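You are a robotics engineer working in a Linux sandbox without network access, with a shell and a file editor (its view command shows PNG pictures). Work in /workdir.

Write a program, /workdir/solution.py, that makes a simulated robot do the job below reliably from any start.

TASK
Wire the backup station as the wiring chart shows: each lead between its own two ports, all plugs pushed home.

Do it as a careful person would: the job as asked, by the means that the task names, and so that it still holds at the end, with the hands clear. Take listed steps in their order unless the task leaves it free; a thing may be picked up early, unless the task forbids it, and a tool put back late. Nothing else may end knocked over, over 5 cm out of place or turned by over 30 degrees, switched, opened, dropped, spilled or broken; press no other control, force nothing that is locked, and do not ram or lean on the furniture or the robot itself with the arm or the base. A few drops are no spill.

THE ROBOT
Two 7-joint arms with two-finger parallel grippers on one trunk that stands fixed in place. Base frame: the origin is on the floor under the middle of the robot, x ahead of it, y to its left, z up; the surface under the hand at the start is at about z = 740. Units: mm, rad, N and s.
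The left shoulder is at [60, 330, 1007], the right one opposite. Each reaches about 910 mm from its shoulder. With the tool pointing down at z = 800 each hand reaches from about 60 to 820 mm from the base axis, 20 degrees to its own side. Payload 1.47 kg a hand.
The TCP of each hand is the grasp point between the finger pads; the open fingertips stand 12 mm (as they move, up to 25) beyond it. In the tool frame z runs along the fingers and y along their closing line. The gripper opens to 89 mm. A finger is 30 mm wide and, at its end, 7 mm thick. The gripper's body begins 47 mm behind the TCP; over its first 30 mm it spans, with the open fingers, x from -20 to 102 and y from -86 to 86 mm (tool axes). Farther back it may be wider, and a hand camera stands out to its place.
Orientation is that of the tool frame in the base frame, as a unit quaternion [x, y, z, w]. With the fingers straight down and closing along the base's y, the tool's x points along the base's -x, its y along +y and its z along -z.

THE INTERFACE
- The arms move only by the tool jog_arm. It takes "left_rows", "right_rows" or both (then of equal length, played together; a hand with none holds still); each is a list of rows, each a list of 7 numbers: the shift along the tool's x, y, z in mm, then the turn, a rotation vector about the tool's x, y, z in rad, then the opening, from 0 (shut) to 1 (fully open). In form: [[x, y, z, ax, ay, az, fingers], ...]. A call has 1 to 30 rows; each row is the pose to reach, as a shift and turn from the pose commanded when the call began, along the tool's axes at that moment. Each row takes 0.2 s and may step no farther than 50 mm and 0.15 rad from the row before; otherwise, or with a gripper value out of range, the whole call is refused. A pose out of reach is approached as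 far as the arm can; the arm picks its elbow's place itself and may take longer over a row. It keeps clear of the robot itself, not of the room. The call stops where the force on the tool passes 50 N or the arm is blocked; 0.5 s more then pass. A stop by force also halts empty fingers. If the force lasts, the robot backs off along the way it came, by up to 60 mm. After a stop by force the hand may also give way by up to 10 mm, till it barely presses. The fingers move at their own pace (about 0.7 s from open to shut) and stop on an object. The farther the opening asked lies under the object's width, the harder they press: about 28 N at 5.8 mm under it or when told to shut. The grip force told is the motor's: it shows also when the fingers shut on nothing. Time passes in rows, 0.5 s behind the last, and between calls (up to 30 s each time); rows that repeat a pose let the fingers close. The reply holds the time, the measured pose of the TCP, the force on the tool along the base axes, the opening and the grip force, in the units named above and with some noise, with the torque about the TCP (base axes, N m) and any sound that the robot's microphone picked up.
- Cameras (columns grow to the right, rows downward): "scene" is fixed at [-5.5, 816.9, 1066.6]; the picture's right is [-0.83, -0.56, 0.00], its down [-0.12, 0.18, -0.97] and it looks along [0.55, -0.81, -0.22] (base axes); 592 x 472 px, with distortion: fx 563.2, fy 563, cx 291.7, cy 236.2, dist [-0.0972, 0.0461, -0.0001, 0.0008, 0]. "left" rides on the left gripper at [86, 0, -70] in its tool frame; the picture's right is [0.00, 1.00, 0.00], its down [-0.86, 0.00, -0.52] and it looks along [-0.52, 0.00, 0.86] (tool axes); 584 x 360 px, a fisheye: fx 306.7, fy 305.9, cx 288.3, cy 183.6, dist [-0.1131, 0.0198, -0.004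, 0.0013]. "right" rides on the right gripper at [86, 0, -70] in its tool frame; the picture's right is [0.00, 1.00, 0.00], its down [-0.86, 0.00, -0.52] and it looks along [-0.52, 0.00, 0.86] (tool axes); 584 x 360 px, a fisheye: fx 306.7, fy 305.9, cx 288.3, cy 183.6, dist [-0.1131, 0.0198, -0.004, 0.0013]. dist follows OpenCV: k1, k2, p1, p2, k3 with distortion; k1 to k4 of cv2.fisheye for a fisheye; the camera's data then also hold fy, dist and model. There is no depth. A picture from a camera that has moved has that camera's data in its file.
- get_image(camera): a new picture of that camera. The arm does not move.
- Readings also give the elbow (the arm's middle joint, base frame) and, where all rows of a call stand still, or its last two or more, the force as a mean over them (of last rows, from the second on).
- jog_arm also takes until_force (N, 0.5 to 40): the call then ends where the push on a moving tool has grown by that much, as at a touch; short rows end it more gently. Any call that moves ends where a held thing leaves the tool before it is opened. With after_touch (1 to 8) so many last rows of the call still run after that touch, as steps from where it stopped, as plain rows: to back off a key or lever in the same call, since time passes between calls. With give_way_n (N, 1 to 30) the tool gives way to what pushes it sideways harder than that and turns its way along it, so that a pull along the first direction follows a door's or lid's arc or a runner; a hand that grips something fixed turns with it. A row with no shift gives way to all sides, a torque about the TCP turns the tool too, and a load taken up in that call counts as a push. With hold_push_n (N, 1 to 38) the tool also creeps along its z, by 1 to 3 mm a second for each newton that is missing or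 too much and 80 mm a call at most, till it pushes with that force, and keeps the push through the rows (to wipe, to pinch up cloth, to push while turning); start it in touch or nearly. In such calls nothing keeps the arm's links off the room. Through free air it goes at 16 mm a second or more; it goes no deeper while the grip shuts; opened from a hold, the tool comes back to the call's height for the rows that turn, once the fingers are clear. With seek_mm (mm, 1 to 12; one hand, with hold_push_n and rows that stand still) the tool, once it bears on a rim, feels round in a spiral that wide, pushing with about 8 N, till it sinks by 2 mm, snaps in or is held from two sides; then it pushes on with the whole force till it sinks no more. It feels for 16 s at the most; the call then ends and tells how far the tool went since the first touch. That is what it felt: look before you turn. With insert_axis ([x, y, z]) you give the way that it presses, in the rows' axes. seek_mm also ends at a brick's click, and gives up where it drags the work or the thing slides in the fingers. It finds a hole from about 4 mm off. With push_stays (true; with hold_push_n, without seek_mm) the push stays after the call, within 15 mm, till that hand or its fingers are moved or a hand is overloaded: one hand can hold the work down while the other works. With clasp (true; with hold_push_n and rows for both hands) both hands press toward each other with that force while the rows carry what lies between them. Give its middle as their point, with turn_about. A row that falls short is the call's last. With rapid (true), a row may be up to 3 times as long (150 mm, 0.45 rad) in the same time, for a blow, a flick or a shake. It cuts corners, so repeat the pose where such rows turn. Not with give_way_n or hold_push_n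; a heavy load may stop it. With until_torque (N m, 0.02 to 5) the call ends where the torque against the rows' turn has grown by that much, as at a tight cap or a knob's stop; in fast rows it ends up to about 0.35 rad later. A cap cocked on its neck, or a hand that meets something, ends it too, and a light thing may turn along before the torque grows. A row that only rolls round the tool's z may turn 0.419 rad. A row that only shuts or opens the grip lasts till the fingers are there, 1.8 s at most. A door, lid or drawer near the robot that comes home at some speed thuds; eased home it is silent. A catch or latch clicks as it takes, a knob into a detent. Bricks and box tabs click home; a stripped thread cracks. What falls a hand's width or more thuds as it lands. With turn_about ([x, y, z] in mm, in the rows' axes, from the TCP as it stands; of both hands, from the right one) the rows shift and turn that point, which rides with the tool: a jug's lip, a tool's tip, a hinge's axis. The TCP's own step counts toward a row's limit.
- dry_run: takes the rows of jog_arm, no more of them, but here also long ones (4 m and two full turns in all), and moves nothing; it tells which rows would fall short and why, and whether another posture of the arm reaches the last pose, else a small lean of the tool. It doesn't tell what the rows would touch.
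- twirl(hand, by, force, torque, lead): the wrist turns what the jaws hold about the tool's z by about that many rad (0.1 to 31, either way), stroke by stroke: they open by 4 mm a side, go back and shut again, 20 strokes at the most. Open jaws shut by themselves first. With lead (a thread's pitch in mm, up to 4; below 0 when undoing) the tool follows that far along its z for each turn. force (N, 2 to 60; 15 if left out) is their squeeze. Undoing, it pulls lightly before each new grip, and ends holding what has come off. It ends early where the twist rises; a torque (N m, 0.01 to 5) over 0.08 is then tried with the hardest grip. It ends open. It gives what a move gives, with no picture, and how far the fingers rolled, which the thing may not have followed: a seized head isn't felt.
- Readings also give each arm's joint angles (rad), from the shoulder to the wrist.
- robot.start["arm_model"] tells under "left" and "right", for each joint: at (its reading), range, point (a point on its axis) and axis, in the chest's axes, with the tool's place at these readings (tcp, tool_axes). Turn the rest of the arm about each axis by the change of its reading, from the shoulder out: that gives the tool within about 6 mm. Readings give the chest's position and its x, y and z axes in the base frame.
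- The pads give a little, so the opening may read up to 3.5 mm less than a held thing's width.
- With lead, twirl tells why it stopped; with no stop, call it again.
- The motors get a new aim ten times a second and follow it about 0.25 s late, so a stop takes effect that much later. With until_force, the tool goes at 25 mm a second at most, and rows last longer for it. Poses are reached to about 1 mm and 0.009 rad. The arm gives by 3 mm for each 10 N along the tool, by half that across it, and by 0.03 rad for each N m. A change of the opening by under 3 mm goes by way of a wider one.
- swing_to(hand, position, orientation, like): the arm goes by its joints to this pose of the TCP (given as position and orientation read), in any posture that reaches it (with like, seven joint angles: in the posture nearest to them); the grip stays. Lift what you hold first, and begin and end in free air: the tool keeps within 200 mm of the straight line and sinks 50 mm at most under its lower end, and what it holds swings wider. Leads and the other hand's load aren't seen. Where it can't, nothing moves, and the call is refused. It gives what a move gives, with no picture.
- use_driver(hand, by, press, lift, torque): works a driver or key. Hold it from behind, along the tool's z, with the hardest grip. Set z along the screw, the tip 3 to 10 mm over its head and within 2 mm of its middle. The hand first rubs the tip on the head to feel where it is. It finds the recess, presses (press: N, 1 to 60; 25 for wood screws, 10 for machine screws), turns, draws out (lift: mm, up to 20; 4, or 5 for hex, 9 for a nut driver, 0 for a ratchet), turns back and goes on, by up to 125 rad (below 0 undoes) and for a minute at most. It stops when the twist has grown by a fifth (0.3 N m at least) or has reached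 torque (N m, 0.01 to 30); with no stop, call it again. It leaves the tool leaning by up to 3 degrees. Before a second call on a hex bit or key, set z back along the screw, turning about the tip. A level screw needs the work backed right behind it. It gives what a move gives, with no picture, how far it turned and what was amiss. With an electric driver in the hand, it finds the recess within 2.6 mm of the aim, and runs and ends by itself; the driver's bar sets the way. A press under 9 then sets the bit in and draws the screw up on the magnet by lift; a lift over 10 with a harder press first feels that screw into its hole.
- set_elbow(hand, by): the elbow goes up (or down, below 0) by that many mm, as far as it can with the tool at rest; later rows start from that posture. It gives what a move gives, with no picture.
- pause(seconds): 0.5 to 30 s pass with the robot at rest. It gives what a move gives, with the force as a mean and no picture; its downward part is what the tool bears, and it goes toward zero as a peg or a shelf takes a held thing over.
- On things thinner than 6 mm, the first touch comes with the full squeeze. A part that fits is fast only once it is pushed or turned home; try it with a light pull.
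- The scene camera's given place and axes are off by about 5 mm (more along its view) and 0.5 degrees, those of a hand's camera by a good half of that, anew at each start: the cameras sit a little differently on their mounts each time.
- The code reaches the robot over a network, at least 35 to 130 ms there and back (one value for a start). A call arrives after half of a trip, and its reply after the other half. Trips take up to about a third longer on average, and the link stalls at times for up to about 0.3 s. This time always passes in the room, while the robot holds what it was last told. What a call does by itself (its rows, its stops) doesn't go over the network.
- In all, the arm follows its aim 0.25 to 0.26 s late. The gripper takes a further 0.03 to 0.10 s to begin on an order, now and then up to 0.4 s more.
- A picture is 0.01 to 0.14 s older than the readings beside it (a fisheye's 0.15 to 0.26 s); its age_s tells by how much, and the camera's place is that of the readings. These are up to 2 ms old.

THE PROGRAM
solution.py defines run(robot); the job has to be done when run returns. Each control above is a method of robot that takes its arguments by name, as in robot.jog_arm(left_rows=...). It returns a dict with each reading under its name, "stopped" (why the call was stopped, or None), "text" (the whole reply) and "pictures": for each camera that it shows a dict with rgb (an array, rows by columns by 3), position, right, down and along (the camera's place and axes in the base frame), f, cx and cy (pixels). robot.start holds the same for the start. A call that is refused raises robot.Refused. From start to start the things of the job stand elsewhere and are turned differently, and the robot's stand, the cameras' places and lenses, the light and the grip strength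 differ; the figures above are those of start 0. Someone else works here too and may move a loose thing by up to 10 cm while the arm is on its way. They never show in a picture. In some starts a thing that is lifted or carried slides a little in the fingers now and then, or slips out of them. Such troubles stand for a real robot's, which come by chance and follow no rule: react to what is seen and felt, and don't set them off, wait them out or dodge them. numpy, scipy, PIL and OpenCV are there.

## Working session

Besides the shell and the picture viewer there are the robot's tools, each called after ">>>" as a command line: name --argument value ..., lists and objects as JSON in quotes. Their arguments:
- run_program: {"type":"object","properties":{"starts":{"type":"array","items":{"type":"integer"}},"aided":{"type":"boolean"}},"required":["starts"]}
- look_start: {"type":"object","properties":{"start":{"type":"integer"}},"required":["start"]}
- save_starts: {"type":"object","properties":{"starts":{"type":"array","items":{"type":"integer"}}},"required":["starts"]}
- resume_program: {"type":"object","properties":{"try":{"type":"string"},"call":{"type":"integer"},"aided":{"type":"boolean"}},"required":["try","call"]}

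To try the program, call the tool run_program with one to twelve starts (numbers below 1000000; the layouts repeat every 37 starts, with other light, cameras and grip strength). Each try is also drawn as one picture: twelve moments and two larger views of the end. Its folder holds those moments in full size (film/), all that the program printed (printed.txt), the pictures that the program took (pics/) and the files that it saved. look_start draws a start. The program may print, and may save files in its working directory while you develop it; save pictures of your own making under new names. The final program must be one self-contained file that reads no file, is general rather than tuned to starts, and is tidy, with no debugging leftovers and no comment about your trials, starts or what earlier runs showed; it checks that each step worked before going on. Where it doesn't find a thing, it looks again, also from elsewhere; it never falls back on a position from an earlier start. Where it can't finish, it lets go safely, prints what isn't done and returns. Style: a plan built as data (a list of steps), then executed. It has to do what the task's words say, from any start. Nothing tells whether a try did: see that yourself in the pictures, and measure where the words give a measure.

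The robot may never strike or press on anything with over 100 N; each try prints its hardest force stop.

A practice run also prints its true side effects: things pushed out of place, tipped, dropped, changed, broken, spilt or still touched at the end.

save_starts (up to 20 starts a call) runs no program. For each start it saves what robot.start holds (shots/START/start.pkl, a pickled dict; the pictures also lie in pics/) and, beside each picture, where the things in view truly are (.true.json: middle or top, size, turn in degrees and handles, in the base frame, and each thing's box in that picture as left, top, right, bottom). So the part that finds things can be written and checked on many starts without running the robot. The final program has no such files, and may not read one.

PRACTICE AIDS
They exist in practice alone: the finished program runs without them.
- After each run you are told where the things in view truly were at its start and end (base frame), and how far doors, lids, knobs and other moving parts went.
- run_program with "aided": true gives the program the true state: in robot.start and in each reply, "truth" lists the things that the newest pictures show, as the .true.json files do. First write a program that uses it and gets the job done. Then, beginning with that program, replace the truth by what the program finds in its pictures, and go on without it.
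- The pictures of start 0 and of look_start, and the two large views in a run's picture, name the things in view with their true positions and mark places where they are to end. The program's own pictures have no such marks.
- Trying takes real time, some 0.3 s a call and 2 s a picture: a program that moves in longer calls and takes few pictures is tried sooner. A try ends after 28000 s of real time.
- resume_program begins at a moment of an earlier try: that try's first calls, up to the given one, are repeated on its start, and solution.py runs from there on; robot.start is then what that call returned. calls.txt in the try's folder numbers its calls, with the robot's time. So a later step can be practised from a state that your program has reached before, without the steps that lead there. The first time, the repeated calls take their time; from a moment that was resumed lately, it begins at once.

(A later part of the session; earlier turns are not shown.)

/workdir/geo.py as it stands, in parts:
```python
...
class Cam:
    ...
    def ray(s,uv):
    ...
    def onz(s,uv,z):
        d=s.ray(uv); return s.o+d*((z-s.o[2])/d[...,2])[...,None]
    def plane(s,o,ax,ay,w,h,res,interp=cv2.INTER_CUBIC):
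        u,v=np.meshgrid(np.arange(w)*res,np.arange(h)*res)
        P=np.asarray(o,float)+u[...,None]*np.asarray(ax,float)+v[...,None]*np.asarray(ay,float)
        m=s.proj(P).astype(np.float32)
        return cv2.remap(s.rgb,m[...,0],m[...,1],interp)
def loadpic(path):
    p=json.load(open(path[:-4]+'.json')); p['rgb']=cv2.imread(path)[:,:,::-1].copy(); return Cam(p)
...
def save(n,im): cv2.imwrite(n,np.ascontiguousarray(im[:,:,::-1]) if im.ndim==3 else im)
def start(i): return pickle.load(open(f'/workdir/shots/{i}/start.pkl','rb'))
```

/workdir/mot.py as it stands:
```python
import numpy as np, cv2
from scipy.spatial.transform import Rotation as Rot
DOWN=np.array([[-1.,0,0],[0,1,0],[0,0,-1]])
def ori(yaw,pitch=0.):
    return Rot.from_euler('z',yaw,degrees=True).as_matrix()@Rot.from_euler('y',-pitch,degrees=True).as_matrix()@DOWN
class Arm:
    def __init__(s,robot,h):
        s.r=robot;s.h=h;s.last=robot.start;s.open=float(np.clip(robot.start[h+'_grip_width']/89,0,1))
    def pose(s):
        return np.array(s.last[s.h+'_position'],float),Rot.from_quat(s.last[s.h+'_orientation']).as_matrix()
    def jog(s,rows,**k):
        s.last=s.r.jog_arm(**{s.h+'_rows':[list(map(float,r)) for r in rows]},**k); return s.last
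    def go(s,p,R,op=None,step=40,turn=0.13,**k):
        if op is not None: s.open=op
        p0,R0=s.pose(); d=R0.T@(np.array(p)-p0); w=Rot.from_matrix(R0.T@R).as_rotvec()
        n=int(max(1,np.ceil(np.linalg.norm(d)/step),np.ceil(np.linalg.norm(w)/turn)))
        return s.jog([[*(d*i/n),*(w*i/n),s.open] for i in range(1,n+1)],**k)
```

View /workdir/v/a.png

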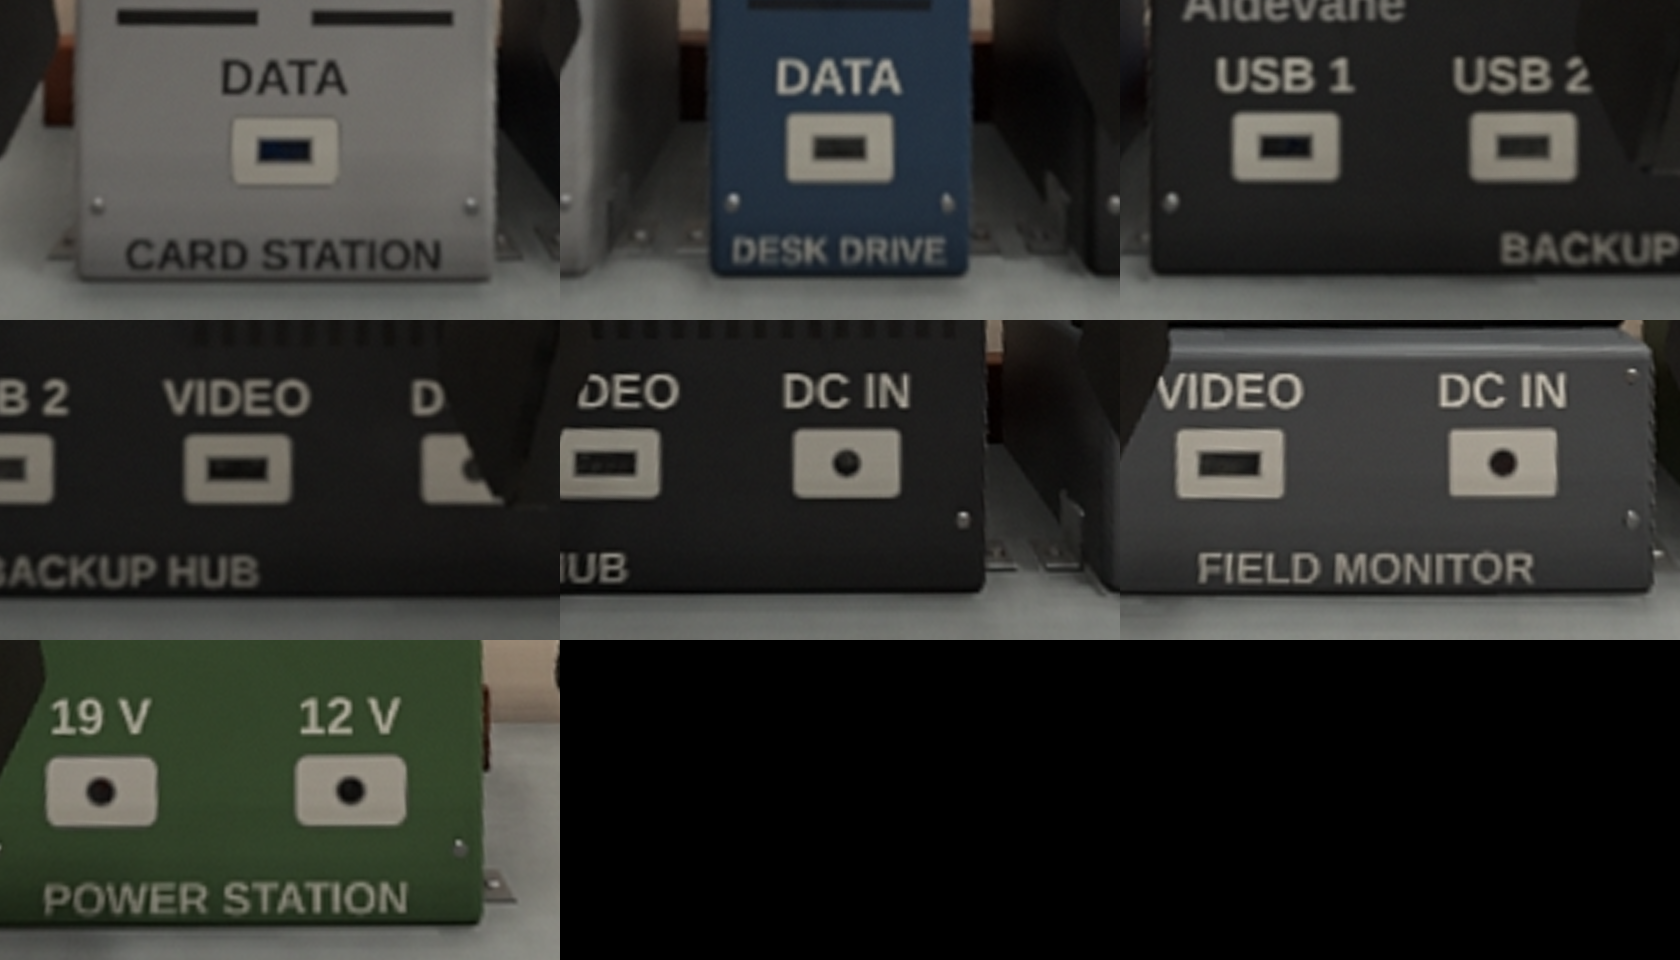

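```bash
cd /workdir; cat > kin.py <<'E'
import numpy as np
from geo import start
from scipy.spatial.transform import Rotation as Rot
from mot import ori
class Kin:
    def __init__(s,st,h):
        m=st['arm_model'][h]; s.at=np.array(m['at']); s.rng=np.array(m['range'])
        C=np.array(st['chest axes']).T; c=np.array(st['chest position'])
        s.pt=np.array(m['point'])@C.T+c; s.ax=np.array(m['axis'])@C.T; s.ax/=np.linalg.norm(s.ax,axis=1)[:,None]
        s.tcp=C@np.array(m['tcp'])+c; s.R=C@np.array(m['tool_axes']).T
    def fk(s,q):
        R=np.eye(3);t=np.zeros(3);pts=[];axs=[]
        for i in range(7):
            pts.append(R@s.pt[i]+t);axs.append(R@s.ax[i])
            Ri=Rot.from_rotvec(s.ax[i]*(q[i]-s.at[i])).as_matrix()
            t=t+R@(s.pt[i]-Ri@s.pt[i]);R=R@Ri
        return R@s.tcp+t,R@s.R,np.array(pts),np.array(axs)
    def ik(s,p,R,q,it=60,lim=True):
        q=np.array(q,float)
        for _ in range(it):
            p0,R0,pts,axs=s.fk(q)
            e=np.r_[(p-p0)/300,Rot.from_matrix(R@R0.T).as_rotvec()]
            if np.linalg.norm(e)<1e-3: return q,True
            J=np.vstack([np.cross(axs,p0-pts).T/300,axs.T])
            d=J.T@np.linalg.solve(J@J.T+1e-3*np.eye(6),e)
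            q=q+d*min(1,0.4/np.abs(d).max())
            if lim: q=np.clip(q,s.rng[:,0],s.rng[:,1])
        return q,False
if __name__=='__main__':
    np.set_printoptions(precision=2,suppress=True,linewidth=150)
    st=start(0);K=Kin(st,'right')
    print(K.fk([2.026, -1.606, -1.452, 2.318, -1.571, 1.602, -3.065])[:3])
    rg=np.random.default_rng(0)
    for p,yaw in [((470,-155,750),90),((520,-200,775),0)]:
        sols=[]
        for i in range(300):
            q,ok=K.ik(np.array(p),ori(yaw),rg.uniform(K.rng[:,0],K.rng[:,1]))
            if ok: sols.append(np.r_[q,K.fk(q)[2][3]])
        sols=np.array(sols); sols=sols[sols[:,-1]>1150]
        print(p,yaw); print(sols[np.argsort(sols[:,6])][::3])
E
python3 kin.py
```

```text
(array([ 477.2 , -196.3 ,  805.66]), array([[-0.43, -0.9 ,  0.08],
       [-0.9 ,  0.43,  0.05],
       [-0.08, -0.05, -1.  ]]), array([[  60.13, -329.68, 1007.1 ],
       [  60.13, -329.68, 1007.1 ],
       [ 189.  , -592.57,  996.76],
       [ 235.96, -569.88, 1003.04],
       [ 430.12, -280.35, 1045.25],
       [ 430.12, -280.35, 1045.25],
       [ 465.21, -204.47,  954.75]]))
(470, -155, 750) 90
[[  -2.29   -0.82    2.44    1.73   -2.46   -0.85   -1.73  243.99 -169.18 1177.57]
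 [   0.57    0.73   -0.26    1.69   -2.89   -0.76   -1.38  262.68 -214.96 1192.67]
 [   0.46    0.71   -0.09    1.68   -3.05   -0.75   -1.24  269.43 -230.86 1194.32]
 [   0.46    0.71   -0.09    1.68   -3.05   -0.75   -1.24  269.44 -230.87 1194.32]
 [   0.46    0.71   -0.09    1.68   -3.05   -0.75   -1.24  269.44 -230.87 1194.32]
 [  -2.8    -0.71   -3.05    1.68    3.05   -0.75   -1.1   276.41 -247.21 1194.32]
 [   0.34    0.71    0.09    1.68    3.05   -0.75   -1.1   276.42 -247.24 1194.31]
 [  -3.05   -0.76   -2.66    1.7     2.68   -0.79   -0.78  292.68 -284.59 1187.43]
 [   3.05   -0.84   -2.39    1.74    2.41   -0.87   -0.57  306.26 -314.86 1173.93]
 [  -1.51   -0.95    1.88    2.24    1.2     0.98    1.18   94.51  -79.02 1163.98]
 [   1.54    0.76   -1.12    2.26    1.03    0.81    1.27  115.12 -113.93 1204.73]
 [   1.44    0.64   -1.01    2.27    0.9     0.71    1.35  129.21 -139.15 1225.17]
 [  -1.78   -0.56    2.22    2.29    0.79    0.65    1.42  139.8  -158.89 1237.56]
 [   1.22    0.48   -0.78    2.3     0.64    0.58    1.52  152.61 -183.74 1249.54]
 [  -1.99   -0.45    2.43    2.31    0.57    0.55    1.57  158.02 -194.85 1253.81]
 [   1.      0.4    -0.56    2.32    0.43    0.52    1.66  167.78 -214.85 1259.79]
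 [   0.86    0.37   -0.43    2.33    0.32    0.5     1.74  175.02 -230.42 1263.17]
 [   0.54    0.34   -0.13    2.34    0.09    0.47    1.91  188.39 -260.51 1266.69]
 [  -2.83   -0.33   -3.05    2.34   -0.06    0.47    2.02  197.17 -280.81 1266.83]
 [   0.25    0.34    0.15    2.34   -0.11    0.47    2.05  199.52 -286.47 1266.57]
 [  -2.98   -0.34   -2.91    2.34   -0.17    0.48    2.1   202.91 -294.65 1265.98]
 [  -3.05   -0.35   -2.84    2.33   -0.22    0.48    2.13  205.66 -301.34 1265.27]
 [   3.05   -0.38   -2.68    2.33   -0.35    0.5     2.23  212.79 -319.38 1262.48]
 [   3.     -0.39   -2.63    2.33   -0.39    0.51    2.26  215.22 -325.63 1261.19]
 [   2.93   -0.41   -2.56    2.32   -0.45    0.52    2.3   218.55 -334.31 1259.12]
 [   2.77   -0.46   -2.4     2.31   -0.6     0.56    2.4   226.91 -356.98 1252.19]
 [  -0.43    0.49    0.79    2.3    -0.65    0.58    2.44  229.97 -365.65 1248.93]
 [   2.61   -0.55   -2.25    2.29   -0.76    0.63    2.51  236.67 -385.16 1240.31]
 [   2.4    -0.78   -2.      2.25   -1.05    0.83    2.69  255.34 -444.66 1200.24]]
(520, -200, 775) 0
[[   0.69    0.38   -0.41    2.21    0.26    0.6    -3.05  191.37 -248.63 1261.72]
 [  -2.48   -0.37    2.76    2.21    0.24    0.6    -3.04  192.29 -251.76 1262.23]
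 [  -2.61   -0.36    2.89    2.21    0.16    0.59   -2.98  196.2  -265.3  1263.95]
 [   0.19    0.35    0.08    2.21   -0.05    0.58   -2.83  205.16 -296.91 1265.  ]
 [  -2.96   -0.35   -3.05    2.21   -0.05    0.58   -2.83  205.42 -297.45 1264.94]
 [  -3.05   -0.35   -2.96    2.21   -0.11    0.59   -2.78  208.03 -306.86 1264.46]
 [  -0.01    0.36    0.28    2.21   -0.18    0.59   -2.74  210.75 -316.84 1263.56]
 [   2.93   -0.39   -2.66    2.2    -0.31    0.61   -2.64  216.39 -337.89 1260.37]
 [   2.56   -0.53   -2.28    2.18   -0.63    0.7    -2.42  230.56 -393.3  1242.76]
 [   2.33   -0.76   -2.01    2.14   -0.94    0.88   -2.23  244.71 -453.31 1205.28]
 [   2.29   -0.83   -1.94    2.13   -1.02    0.94   -2.19  248.52 -470.03 1189.96]
 [   2.26   -0.91   -1.89    2.13   -1.09    1.01   -2.15  251.81 -484.15 1174.52]
 [  -0.9     0.94    1.27    2.12   -1.12    1.04   -2.14  253.14 -490.   1167.3 ]
 [  -2.45   -0.87    2.45    1.54   -2.51   -0.97   -0.2   274.46 -196.95 1165.44]
 [  -2.81   -0.77    3.04    1.5    -3.05   -0.88    0.21  289.68 -255.33 1181.47]
 [   0.33    0.77   -0.1     1.5    -3.05   -0.88    0.21  289.76 -255.6  1181.48]
 [  -2.93   -0.77   -3.05    1.5     3.05   -0.88    0.34  294.65 -272.91 1181.48]
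 [   0.22    0.77    0.1     1.5     3.05   -0.88    0.34  294.65 -272.93 1181.47]
 [   0.22    0.77    0.1     1.5     3.05   -0.88    0.34  294.65 -272.93 1181.47]
 [   0.22    0.77    0.1     1.5     3.05   -0.88    0.34  294.65 -272.94 1181.47]
 [   3.03   -0.85   -2.5     1.54    2.56   -0.95    0.71  310.35 -324.99 1168.35]
 [  -0.21    0.92    0.83    1.56    2.38   -1.01    0.84  317.2  -345.98 1156.34]
 [  -1.68   -0.98    1.84    2.12    1.15    1.07    2.67  138.83  -85.92 1158.8 ]
 [   1.      0.46   -0.73    2.19    0.51    0.66    3.05  179.14 -208.34 1251.52]]
```

```bash
cd /workdir; python3 -c "
from geo import *
P='runs/003_start0/pics/'
c=[loadpic(P+n+'.png') for n in ['002_left','004_left','007_left','009_left','013_right','015_right','017_right','020_right']]
ims=[]
for k,(x,y,yaw,z) in [(0,(462,400,8,751)),(1,(446,247,8,751)),(2,(465,112,15,751)),(5,(473,-155,-9,746)),(5,(419,-147,-9,746)),(7,(376,-96,-16,746))]:
    a=np.radians(yaw+90); u=np.array([np.cos(a),np.sin(a),0]); v=np.array([u[1],-u[0],0])
    im=c[k].plane(np.array([x,y,z])-u*45-v*20,u,v,720,320,0.125).copy()
    for t in range(-40,45,5): cv2.line(im,(360+t*8,0),(360+t*8,20 if t%10 else 35),(255,0,255),1)
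    for t in range(-15,20,5): cv2.line(im,(0,160+t*8),(20 if t%10 else 35,160+t*8),(255,0,255),1)
    cv2.drawMarker(im,(360,160),(255,0,255))
    ims.append(im)
save('v/a.png',np.vstack([np.hstack(ims[i:i+2]) for i in range(0,len(ims),2)]))
"

```

```text
(no output)
```

View /workdir/v/a.png

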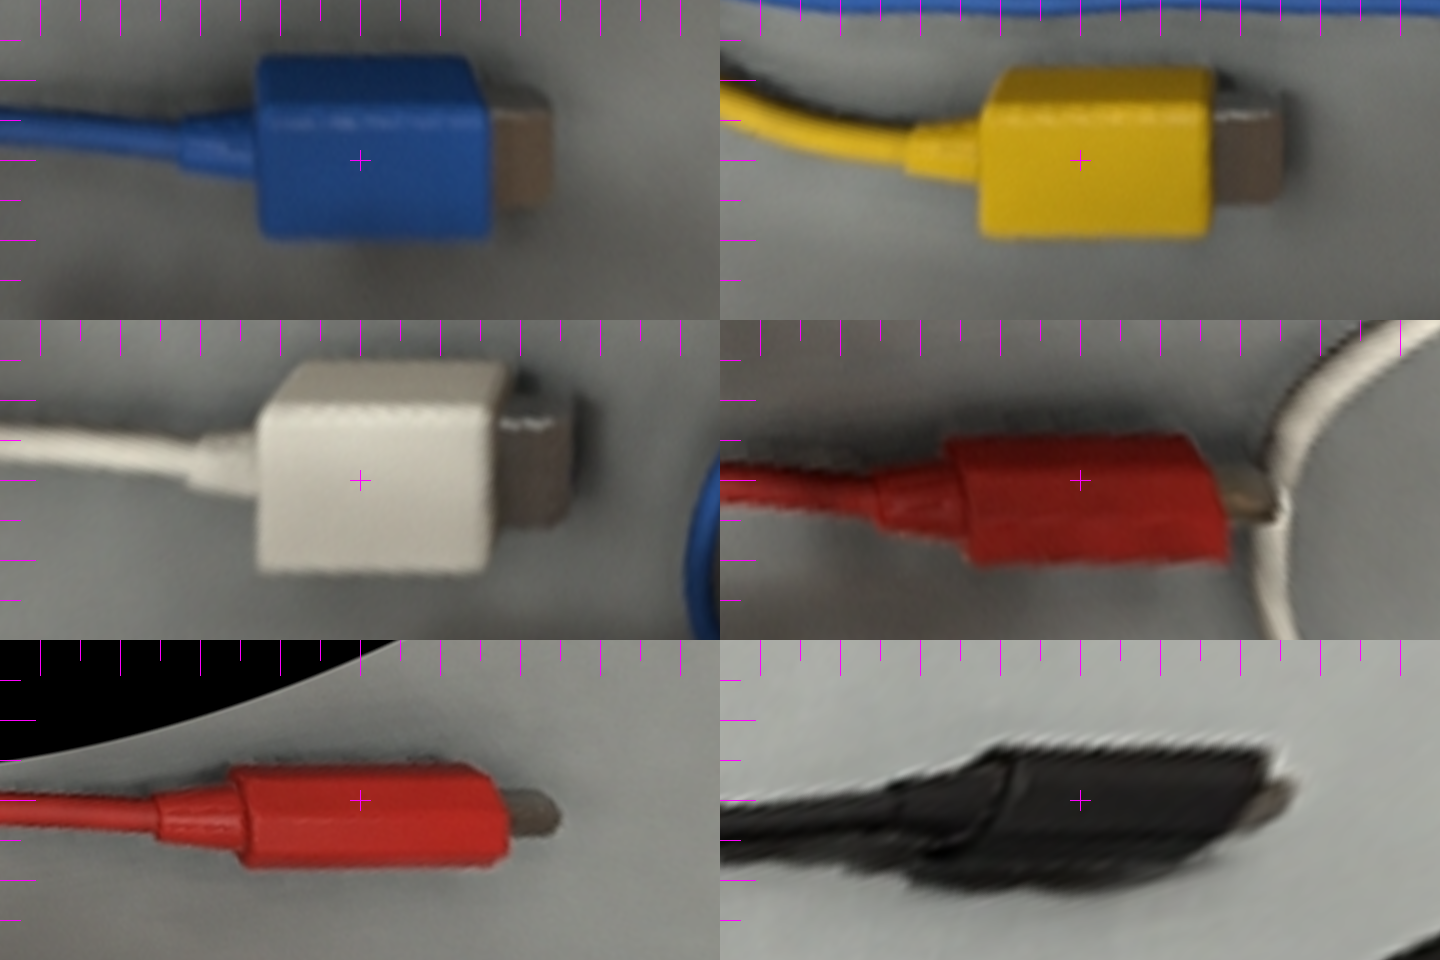

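```bash
cd /workdir; cat mot.py > solution.py; cat >> solution.py <<'E'
import time
def show(tag,A):
    r=A.last;h=A.h
    print(tag,'t',r['clock'],'p',r[h+'_position'],'F',r[h+'_contact_force'],'T',r[h+'_ft_torque'],'w',r[h+'_grip_width'],r[h+'_grip_force'],'stop',r['stopped'])
    for l in r['text'].split('\n'):
        if not l.startswith(('left_','right_','chest','clock')) and 'joints allow' not in l: print('    >',l)
def truth(r,name):
    out=[]
    T=r.get('truth')
    for t in (T['things'] if isinstance(T,dict) else T):
        if name in t['name']: print('   truth',{k:v for k,v in t.items() if k!='box'})
def run(robot):
    L=Arm(robot,'left')
    pitch=8
    yaw=98;u=np.array([np.cos(np.radians(yaw)),np.sin(np.radians(yaw)),0])
    c=np.array([409,393,745.5])
    R=ori(yaw,pitch)
    g=c-u*3-R[:,2]*17
    L.go(g+[0,0,80],R,0.45);show('above',L)
    robot.get_image(camera='left')
    L.go(g+[0,0,12],R);show('near',L)
    robot.get_image(camera='left')
    L.go(g+[0,0,-8],R,step=3,until_force=4);show('touch',L)
    p,_=L.pose()
    L.go(p+[0,0,4],R);show('up',L)
    L.open=0
    L.jog([[0,0,0,0,0,0,0]]*3);show('shut',L)
    r=robot.get_image(camera='left');truth(r,'blue')
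    p,_=L.pose()
    L.go(p+[0,0,40],R);show('lift',L)
    r=robot.get_image(camera='left');truth(r,'blue')
    R=ori(0,pitch)
    dz=p[2]-745.5
    L.go([550-55,377,775+dz],R,step=20,turn=0.1);show('pre',L)
    L.go([550-45,377,775+dz],R,step=20,turn=0.1);show('pre',L)
    r=robot.get_image(camera='left');truth(r,'blue')
    robot.get_image(camera='scene')
    L.go([550-15,377,775+dz],R,step=2,until_force=5);show('touch',L)
    r=robot.get_image(camera='left');truth(r,'blue')
    L.last=robot.pause(seconds=0.5);show('pause',L)
    ax=R.T@np.array([1.,0,0])
    L.jog([[0,0,0,0,0,0,0]]*5,hold_push_n=20,seek_mm=4,insert_axis=list(map(float,ax)));show('seek',L)
    r=robot.get_image(camera='left');truth(r,'blue')
    robot.get_image(camera='scene')
E
```

```text
(no output)
```

>>> run_program --starts '[0]' --aided true

```text
start 0: the program ran to its end; ended at 24 s after 20 calls; force stops 0; side effects: blue lead a is still touched; picture: runs/004_start0/film.png
truly, at the start (base frame, mm): blue lead middle [454.0, 259.0, 742.0]; blue plug middle [409.0, 393.0, 745.0], turned 8.0 degrees; blue plug middle [462.0, 400.0, 745.0], turned 8.0 degrees; yellow lead middle [383.0, 116.0, 743.0]; yellow plug middle [393.0, 239.0, 745.0], turned 8.0 degrees; yellow plug middle [446.0, 247.0, 745.0], turned 8.0 degrees; white lead middle [473.0, -30.0, 742.0]; white plug middle [412.0, 98.0, 745.0], turned 15.0 degrees; white plug middle [465.0, 112.0, 745.0], turned 15.0 degrees; red lead middle [425.0, -289.0, 742.0]; red plug middle [419.0, -147.0, 746.0], turned -9.0 degrees; red plug middle [473.0, -155.0, 746.0], turned -9.0 degrees; black lead middle [312.0, -223.0, 742.0]; black plug middle [324.0, -81.0, 746.0], turned -16.0 degrees; black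 plug middle [376.0, -96.0, 746.0], turned -16.0 degrees
truly, at the end (base frame, mm): blue lead middle [456.0, 279.0, 750.0]; blue plug middle [532.0, 375.0, 777.0], turned -90.0 degrees; blue plug middle [462.0, 400.0, 745.0], turned 8.0 degrees; yellow lead middle [382.0, 116.0, 743.0]; yellow plug middle [393.0, 239.0, 745.0], turned 8.0 degrees; yellow plug middle [446.0, 247.0, 745.0], turned 8.0 degrees; white lead middle [473.0, -30.0, 742.0]; white plug middle [412.0, 98.0, 745.0], turned 15.0 degrees; white plug middle [465.0, 112.0, 745.0], turned 15.0 degrees; red lead middle [425.0, -289.0, 742.0]; red plug middle [419.0, -147.0, 746.0], turned -9.0 degrees; red plug middle [473.0, -155.0, 746.0], turned -9.0 degrees; black lead middle [312.0, -223.0, 742.0]; black plug middle [324.0, -81.0, 746.0], turned -16.0 degrees; black plug middle [376.0, -96.0, 746.0], turned -16.0 degrees
top None
pre t 14.8 p [505.5, 378.1, 799.4] F [-1.1, -0.9, 0.9] T [-0.02, 0.01, 0.01] w 17.4 28.1 stop None
   truth {'name': 'blue lead', 'centre': [449.0, 278.0, 749.0], 'corners': [[411.0, 194.0, 742.0], [450.0, 183.0, 742.0], [489.0, 377.0, 775.0], [465.0, 378.0, 745.0]], 'top_z': 775.0}
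   truth {'name': 'blue plug', 'centre': [511.0, 378.0, 775.0], 'size': [17.0, 11.0, 49.0], 'yaw': -90.0, 'tilt': 89, 'foot_top_z': [769.0, 780.0]}
   truth {'name': 'blue plug', 'centre': [462.0, 400.0, 745.0], 'size': [17.0, 11.0, 49.0], 'yaw': 8.0, 'tilt': 90, 'foot_top_z': [740.0, 751.0]}
touch t 17.4 p [517.4, 376.9, 799.0] F [-1.1, 0.0, 0.3] T [0.06, 0.03, 0.0] w 17.4 27.7 stop stopped in row 9 (left hand): the force on the tool changed by as much as was asked; the commanded pose now lies on the row's line, as far along as the tool got
    > stopped in row 9 (left hand): the force on the tool changed by as much as was asked; the commanded pose now lies on the row's line, as far along as the tool got
   truth {'name': 'blue lead', 'centre': [453.0, 279.0, 748.0], 'corners': [[411.0, 196.0, 742.0], [445.0, 181.0, 742.0], [501.0, 377.0, 774.0], [465.0, 378.0, 745.0]], 'top_z': 774.0}
   truth {'name': 'blue plug', 'centre': [523.0, 377.0, 774.0], 'size': [17.0, 11.0, 49.0], 'yaw': -90.0, 'tilt': 89, 'foot_top_z': [768.0, 780.0]}
   truth {'name': 'blue plug', 'centre': [462.0, 400.0, 745.0], 'size': [17.0, 11.0, 49.0], 'yaw': 8.0, 'tilt': 90, 'foot_top_z': [740.0, 751.0]}
pause t 18.6 p [517.4, 376.9, 799.0] F [-1.1, 0.6, -0.8] T [0.04, 0.04, 0.01] w 17.4 28.1 stop None
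seek t 23.9 p [527.7, 375.1, 801.7] F [-1.8, -0.7, 0.7] T [0.01, 0.0, -0.01] w 17.4 28.1 stop stopped in row 5 (left hand): it sank and bears again, or is held from two sides; the commanded pose is now the measured one
    > the left tool went since the first touch: [10.0, -1.8, 3.0]
    > heard: snap
    > stopped in row 5 (left hand): it sank and bears again, or is held from two sides; the commanded pose is now the measured one
   truth {'name': 'blue lead', 'centre': [456.0, 279.0, 750.0], 'corners': [[412.0, 198.0, 742.0], [445.0, 181.0, 742.0], [510.0, 375.0, 778.0], [465.0, 378.0, 745.0]], 'top_z': 778.0}
   truth {'name': 'blue plug', 'centre': [532.0, 375.0, 777.0], 'size': [17.0, 11.0, 49.0], 'yaw': -90.0, 'tilt': 88, 'foot_top_z': [770.0, 783.0]}
   truth {'name': 'blue plug', 'centre': [462.0, 400.0, 745.0], 'size': [17.0, 11.0, 49.0], 'yaw': 8.0, 'tilt': 90, 'foot_top_z': [740.0, 751.0]}
```

```bash
cd /workdir; cat > m.py <<'E'
import cv2,glob,sys,numpy as np,os
d=sys.argv[1]; sel=sys.argv[2:] 
f=sorted(glob.glob(d+'/pics/*.png'))
f=[x for x in f if '/000_' not in x]
if sel: f=[x for x in f if any(os.path.basename(x).startswith(s) for s in sel)]
ims=[]
for x in f:
    im=cv2.imread(x)
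    if im.shape[0]!=360: im=im[100:460,:584].copy()
    cv2.putText(im,os.path.basename(x)[:-4],(3,16),0,0.55,(0,255,255),1); ims.append(im)
while len(ims)%3: ims.append(ims[0]*0)
cv2.imwrite('v/a.png',np.vstack([np.hstack(ims[i:i+3]) for i in range(0,len(ims),3)]))
E
D=$(ls -d runs/* | tail -1); cat $D/printed.txt; python3 m.py $D
```

```text
above t 3.4 p [410.9, 389.4, 840.9] F [0.8, 0.3, 0.6] T [0.02, 0.0, 0.0] w 39.8 0.1 stop None
near t 4.5 p [410.0, 385.3, 775.7] F [-0.3, -0.5, -0.5] T [0.03, 0.02, 0.0] w 39.8 0.0 stop None
touch t 6.3 p [408.4, 387.4, 766.1] F [-0.2, -0.5, 0.7] T [0.02, -0.05, 0.02] w 39.8 0.2 stop stopped in row 6 (left hand): the force on the tool changed by as much as was asked; the commanded pose now lies on the row's line, as far along as the tool got
    > stopped in row 6 (left hand): the force on the tool changed by as much as was asked; the commanded pose now lies on the row's line, as far along as the tool got
up t 7.1 p [407.5, 386.4, 770.5] F [-0.1, -0.4, 0.0] T [-0.03, 0.01, 0.0] w 39.8 0.0 stop None
shut t 8.5 p [407.5, 386.4, 770.4] F [-0.1, 0.4, -0.8] T [-0.02, -0.03, 0.0] w 17.5 27.9 stop None
   truth {'name': 'blue lead', 'centre': [454.0, 259.0, 742.0], 'corners': [[410.0, 370.0, 746.0], [444.0, 162.0, 742.0], [486.0, 166.0, 742.0], [465.0, 378.0, 745.0]], 'top_z': 746.0}
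   truth {'name': 'blue plug', 'centre': [407.0, 393.0, 746.0], 'size': [17.0, 11.0, 49.0], 'yaw': 8.0, 'tilt': 89, 'foot_top_z': [740.0, 751.0]}
   truth {'name': 'blue plug', 'centre': [462.0, 400.0, 745.0], 'size': [17.0, 11.0, 49.0], 'yaw': 8.0, 'tilt': 90, 'foot_top_z': [740.0, 751.0]}
lift t 9.4 p [409.7, 386.0, 808.8] F [0.4, 0.5, -1.0] T [0.0, 0.05, -0.02] w 16.7 28.0 stop None
   truth {'name': 'blue lead', 'centre': [454.0, 260.0, 751.0], 'corners': [[411.0, 370.0, 785.0], [443.0, 166.0, 742.0], [484.0, 167.0, 742.0], [465.0, 378.0, 745.0]], 'top_z': 785.0}
   truth {'name': 'blue plug', 'centre': [408.0, 392.0, 784.0], 'size': [17.0, 11.0, 49.0], 'yaw': 8.0, 'tilt': 90, 'foot_top_z': [779.0, 790.0]}
   truth {'name': 'blue plug', 'centre': [462.0, 400.0, 745.0], 'size': [17.0, 11.0, 49.0], 'yaw': 8.0, 'tilt': 90, 'foot_top_z': [740.0, 751.0]}
pre t 13.8 p [494.4, 377.5, 802.1] F [-0.2, -0.7, 0.1] T [0.03, 0.03, 0.0] w 17.4 28.4 stop None
pre t 14.8 p [505.5, 378.1, 799.4] F [-1.1, -0.9, 0.9] T [-0.02, 0.01, 0.01] w 17.4 28.1 stop None
   truth {'name': 'blue lead', 'centre': [449.0, 278.0, 749.0], 'corners': [[411.0, 194.0, 742.0], [450.0, 183.0, 742.0], [489.0, 377.0, 775.0], [465.0, 378.0, 745.0]], 'top_z': 775.0}
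   truth {'name': 'blue plug', 'centre': [511.0, 378.0, 775.0], 'size': [17.0, 11.0, 49.0], 'yaw': -90.0, 'tilt': 89, 'foot_top_z': [769.0, 780.0]}
   truth {'name': 'blue plug', 'centre': [462.0, 400.0, 745.0], 'size': [17.0, 11.0, 49.0], 'yaw': 8.0, 'tilt': 90, 'foot_top_z': [740.0, 751.0]}
touch t 17.4 p [517.4, 376.9, 799.0] F [-1.1, 0.0, 0.3] T [0.06, 0.03, 0.0] w 17.4 27.7 stop stopped in row 9 (left hand): the force on the tool changed by as much as was asked; the commanded pose now lies on the row's line, as far along as the tool got
    > stopped in row 9 (left hand): the force on the tool changed by as much as was asked; the commanded pose now lies on the row's line, as far along as the tool got
   truth {'name': 'blue lead', 'centre': [453.0, 279.0, 748.0], 'corners': [[411.0, 196.0, 742.0], [445.0, 181.0, 742.0], [501.0, 377.0, 774.0], [465.0, 378.0, 745.0]], 'top_z': 774.0}
   truth {'name': 'blue plug', 'centre': [523.0, 377.0, 774.0], 'size': [17.0, 11.0, 49.0], 'yaw': -90.0, 'tilt': 89, 'foot_top_z': [768.0, 780.0]}
   truth {'name': 'blue plug', 'centre': [462.0, 400.0, 745.0], 'size': [17.0, 11.0, 49.0], 'yaw': 8.0, 'tilt': 90, 'foot_top_z': [740.0, 751.0]}
pause t 18.6 p [517.4, 376.9, 799.0] F [-1.1, 0.6, -0.8] T [0.04, 0.04, 0.01] w 17.4 28.1 stop None
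seek t 23.9 p [527.7, 375.1, 801.7] F [-1.8, -0.7, 0.7] T [0.01, 0.0, -0.01] w 17.4 28.1 stop stopped in row 5 (left hand): it sank and bears again, or is held from two sides; the commanded pose is now the measured one
    > the left tool went since the first touch: [10.0, -1.8, 3.0]
    > heard: snap
    > stopped in row 5 (left hand): it sank and bears again, or is held from two sides; the commanded pose is now the measured one
   truth {'name': 'blue lead', 'centre': [456.0, 279.0, 750.0], 'corners': [[412.0, 198.0, 742.0], [445.0, 181.0, 742.0], [510.0, 375.0, 778.0], [465.0, 378.0, 745.0]], 'top_z': 778.0}
   truth {'name': 'blue plug', 'centre': [532.0, 375.0, 777.0], 'size': [17.0, 11.0, 49.0], 'yaw': -90.0, 'tilt': 88, 'foot_top_z': [770.0, 783.0]}
   truth {'name': 'blue plug', 'centre': [462.0, 400.0, 745.0], 'size': [17.0, 11.0, 49.0], 'yaw': 8.0, 'tilt': 90, 'foot_top_z': [740.0, 751.0]}
```

View /workdir/v/a.png

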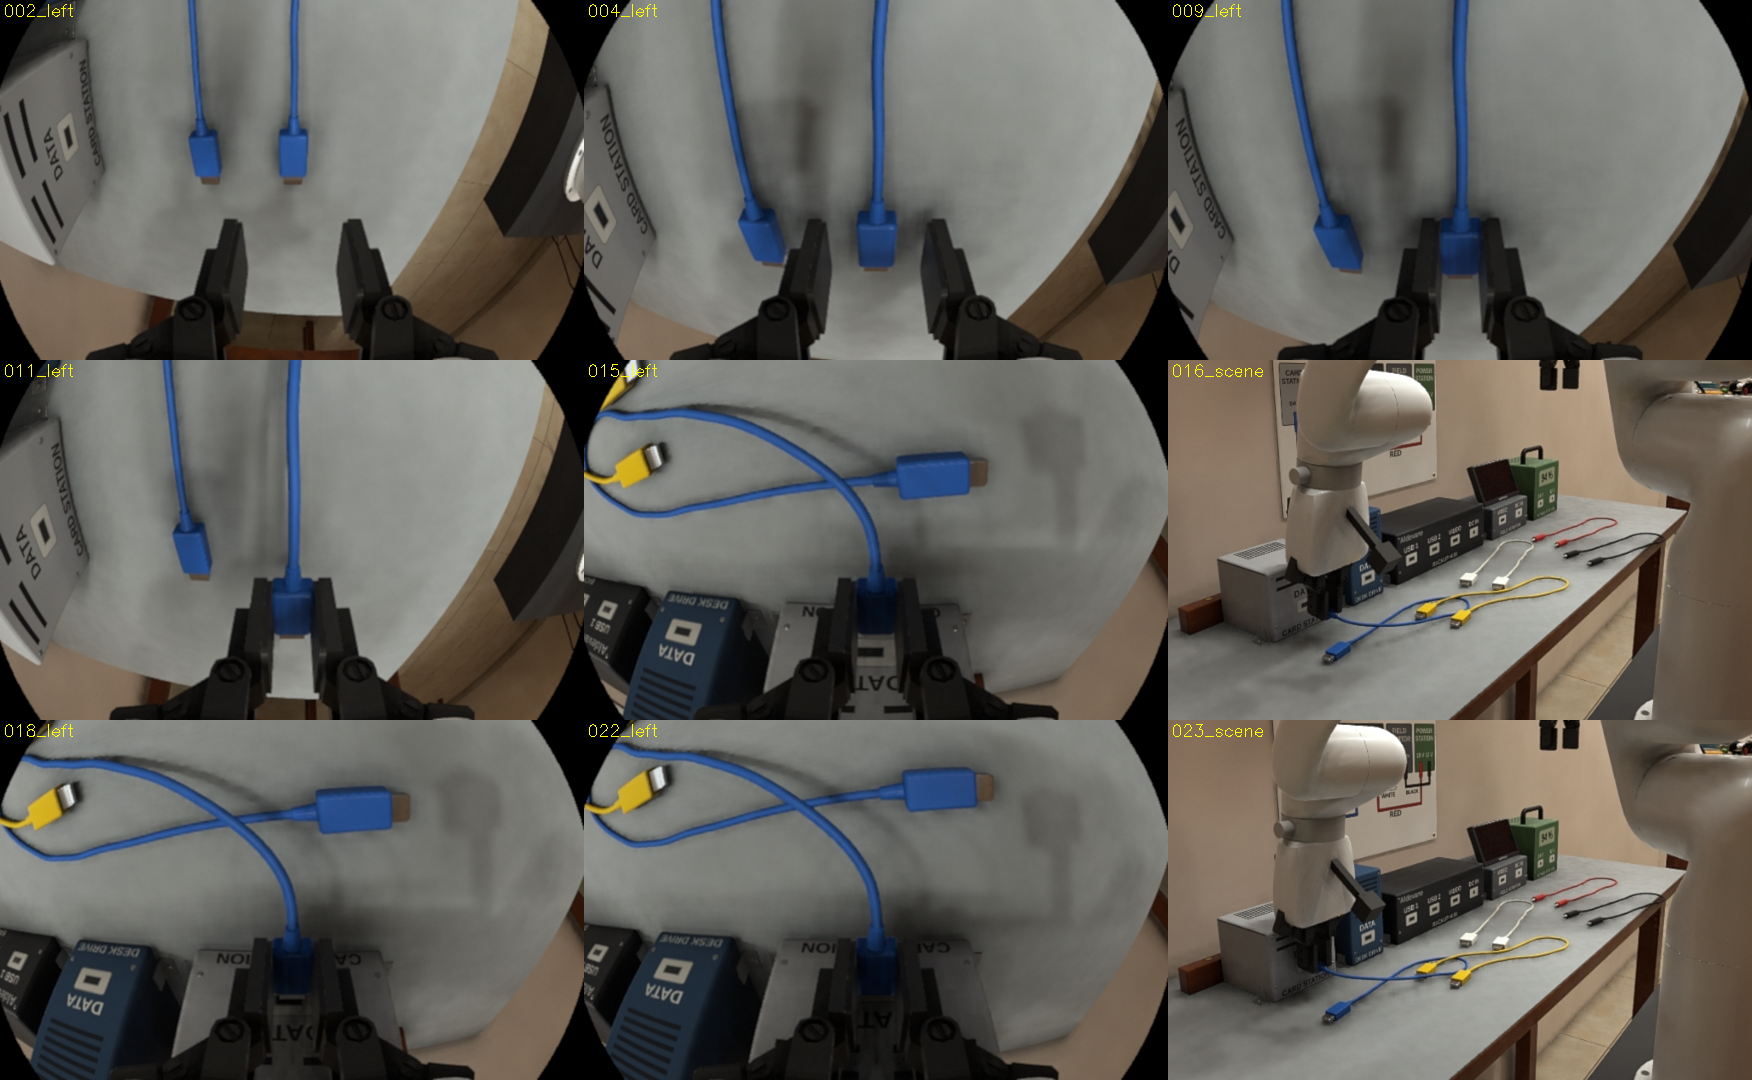

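```bash
cd /workdir; cat > rowfind.py <<'E'
from geo import *
PY=np.array([377,257,155,93,31,-31,-141,-209,-315,-377.])
def bezels(cam,z=776):
    g=cv2.resize(cam.rgb.min(2),None,fx=2,fy=2,interpolation=cv2.INTER_CUBIC)
    out=[]
    for t in (30,40,52,65,80,100,120,145,170):
        cs,h=cv2.findContours((g>t).astype(np.uint8),cv2.RETR_CCOMP,cv2.CHAIN_APPROX_NONE)
        for i,c in enumerate(cs):
            p=h[0][i][3]
            if p<0 or len(c)<8: continue
            m=cv2.moments(c);M=cv2.moments(cs[p])
            if m['m00']<5 or not 0.03<m['m00']/M['m00']<0.35: continue
            a=np.array([m['m10'],m['m01']])/m['m00'];b=np.array([M['m10'],M['m01']])/M['m00']
            if np.linalg.norm(a-b)>0.15*np.sqrt(M['m00']): continue
            if M['m00']<0.85*cv2.contourArea(cv2.convexHull(cs[p])): continue
            uv=(b+0.5)/2-0.5
            d=cam.ray(uv)
            if d[2]>-0.1: continue
            P=cam.onz(uv,z);r=np.linalg.norm(P-cam.o)
            area=M['m00']/4*(r/cam.fx)**2
            if not 100<area<700: continue
            if all(np.linalg.norm(uv-o[0])>3 for o in out): out.append((uv,P,area))
    return out
def fit(P):
    best=(0,)
    for i in range(len(P)):
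        for j in range(len(P)):
            d=P[i]-P[j];L=np.linalg.norm(d)
            if d[1]<0.5*L or L<50: continue
            v=d/L
            for a in range(10):
                for b in range(a+1,10):
                    if abs(PY[a]-PY[b]-L)>8: continue
                    o=P[i]-v*PY[a]
                    Q=o+PY[:,None]*v
                    D=np.linalg.norm(Q[:,None]-P[None],axis=2)
                    s=np.maximum(0,1-(D.min(1)/12)**2).sum()
                    if s>best[0]: best=(s,o,v,D)
    if best[0]==0: return None
    s,o,v,D=best
    a,b=np.nonzero(D<12)
    A=np.c_[np.ones(len(a)),PY[a]];x=np.linalg.lstsq(A,P[b],rcond=None)[0]
    v=x[1]/np.linalg.norm(x[1]);o=(P[b]-PY[a,None]*v).mean(0)
    return s,o,np.degrees(np.arctan2(-v[0],v[1])),len(set(a))
if __name__=='__main__':
    rows={}
    for i in range(40):
        s=start(i);P=[];n=[]
        for k in ('left','right','scene'):
            b=bezels(Cam(s['pictures'][k]));P+=[x[1][:2] for x in b];n.append(len(b))
        r=fit(np.array(P));print(i,n,None if r is None else (round(r[0],1),r[1].round(),round(r[2],1),r[3]))
        rows[i]=r
    pickle.dump(rows,open('rows.pkl','wb'))
E
python3 rowfind.py
```

```text
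0 [7, 9, 10] (np.float64(8.9), array([549.,   0.]), np.float64(0.3), 9)
1 [9, 9, 10] (np.float64(8.9), array([598.,  -3.]), np.float64(0.4), 9)
2 [8, 9, 10] (np.float64(8.0), array([544.,  96.]), np.float64(0.0), 9)
3 [8, 8, 8] (np.float64(7.9), array([696., 100.]), np.float64(0.8), 9)
4 [7, 9, 9] (np.float64(8.9), array([598.,  -2.]), np.float64(0.3), 9)
5 [9, 7, 7] (np.float64(9.0), array([598.,  46.]), np.float64(0.2), 9)
6 [7, 7, 4] (np.float64(8.1), array([698.,  -3.]), np.float64(0.2), 9)
7 [7, 6, 8] (np.float64(7.9), array([688., -46.]), np.float64(0.5), 8)
8 [9, 9, 5] (np.float64(8.9), array([600.,  -2.]), np.float64(0.2), 9)
9 [8, 9, 12] (np.float64(8.9), array([550., 100.]), np.float64(-0.8), 10)
10 [9, 8, 9] (np.float64(8.7), array([545., 100.]), np.float64(0.2), 9)
11 [9, 2, 10] (np.float64(9.4), array([545.,   1.]), np.float64(0.5), 10)
12 [0, 8, 10] (np.float64(9.0), array([597., 461.]), np.float64(45.2), 9)
13 [5, 7, 10] (np.float64(8.6), array([684., -86.]), np.float64(0.4), 9)
14 [7, 8, 8] (np.float64(8.8), array([ 644., -101.]), np.float64(0.3), 9)
15 [0, 8, 5] (np.float64(8.4), array([547.,  49.]), np.float64(-0.2), 9)
16 [9, 9, 5] (np.float64(8.7), array([596.,  54.]), np.float64(-0.0), 9)
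17 [8, 6, 11] (np.float64(8.5), array([647.,  93.]), np.float64(0.1), 9)
18 [7, 3, 11] (np.float64(8.7), array([551.,  92.]), np.float64(-0.2), 9)
19 [9, 7, 10] (np.float64(9.8), array([699., -52.]), np.float64(0.1), 10)
20 [7, 9, 10] (np.float64(8.6), array([645.,  98.]), np.float64(0.5), 9)
21 [9, 6, 10] (np.float64(8.0), array([698., -54.]), np.float64(-0.1), 9)
22 [9, 9, 9] (np.float64(8.9), array([601., -64.]), np.float64(-0.7), 9)
23 [7, 7, 3] (np.float64(7.5), array([647.,  43.]), np.float64(-0.1), 8)
24 [8, 7, 8] (np.float64(7.8), array([701., -98.]), np.float64(-0.5), 9)
25 [9, 8, 7] (np.float64(8.7), array([645., -52.]), np.float64(-0.1), 10)
26 [7, 9, 10] (np.float64(8.9), array([544., -51.]), np.float64(-0.3), 9)
27 [8, 9, 11] (np.float64(9.0), array([650., 110.]), np.float64(-0.4), 10)
28 [8, 8, 4] (np.float64(8.2), array([647.,  99.]), np.float64(0.2), 9)
29 [7, 7, 1] (np.float64(7.7), array([692., -51.]), np.float64(-0.3), 8)
30 [8, 9, 11] (np.float64(8.3), array([592., -52.]), np.float64(0.0), 9)
31 [5, 7, 13] (np.float64(8.8), array([652.,  -1.]), np.float64(0.6), 9)
32 [6, 9, 9] (np.float64(9.0), array([606., -62.]), np.float64(-0.4), 9)
33 [9, 9, 7] (np.float64(9.1), array([596.,  45.]), np.float64(-0.0), 10)
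34 [9, 7, 10] (np.float64(9.8), array([650.,  -1.]), np.float64(0.3), 10)
35 [8, 9, 8] (np.float64(8.8), array([648.,  50.]), np.float64(-0.2), 9)
36 [7, 5, 2] (np.float64(7.6), array([ 696., -103.]), np.float64(0.1), 8)
37 [7, 8, 4] (np.float64(8.3), array([548.,  -1.]), np.float64(-0.3), 9)
38 [9, 9, 14] (np.float64(9.9), array([600.,  -2.]), np.float64(-0.0), 10)
39 [9, 2, 9] (np.float64(8.2), array([544., 103.]), np.float64(-0.1), 9)
```

```bash
cd /workdir; python3 -c "
from geo import *
def grid(im,u0,v0,res,step=20):
    im=im.copy()
    for k in range(-400,1200,step):
        a=int(round((k-u0)/res))
        if 0<=a<im.shape[1]: cv2.line(im,(a,0),(a,im.shape[0]),(0,255,255) if k else (255,0,255),1) if k%40==0 else None; cv2.putText(im,str(k),(a+1,10),0,0.35,(255,255,0)) if k%40==0 else None
        b=int(round((v0-k)/res))
        if 0<=b<im.shape[0]: cv2.line(im,(0,b),(im.shape[1],b),(0,255,255) if k else (255,0,255),1) if k%40==0 else None; cv2.putText(im,str(k),(1,b-1),0,0.35,(255,255,0)) if k%40==0 else None
    return im
ims=[]
for i in (16,6):
    s=start(i);c=Cam(s['pictures']['scene']);p=np.array(s['left_position'])
    ims.append(grid(c.plane(p+[140,0,200],[-1,0,0],[0,0,-1],560,480,0.5),-140,200,0.5))
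s=start(12);c=Cam(s['pictures']['scene']);p=np.array(s['left_position'])
ims.append(grid(c.plane(p+[0,140,200],[0,-1,0],[0,0,-1],560,480,0.5),-140,200,0.5))
row=[]
c=loadpic('runs/004_start0/pics/016_scene.png')
row.append(grid(c.plane(np.array([505.5,378.1,799.4])+[140,0,200],[-1,0,0],[0,0,-1],560,480,0.5),-140,200,0.5))
s=start(27);c=Cam(s['pictures']['scene']);p=np.array(s['left_position'])
row.append(grid(c.plane(p+[0,140,200],[0,-1,0],[0,0,-1],560,480,0.5),-140,200,0.5))
s=start(3);c=Cam(s['pictures']['scene']);p=np.array(s['left_position'])
row.append(grid(c.plane(p+[140,0,200],[-1,0,0],[0,0,-1],560,480,0.5),-140,200,0.5))
s=start(27);c=Cam(s['pictures']['scene'])
f=grid(c.plane([649,100+480,740+440],[0,-1,0],[0,0,-1],1680,800,960/1680),-480,440,960/1680)[400:]
save('v/a.png',np.vstack([np.hstack(ims),np.hstack(row),f]))
"

```

```text
(no output)
```

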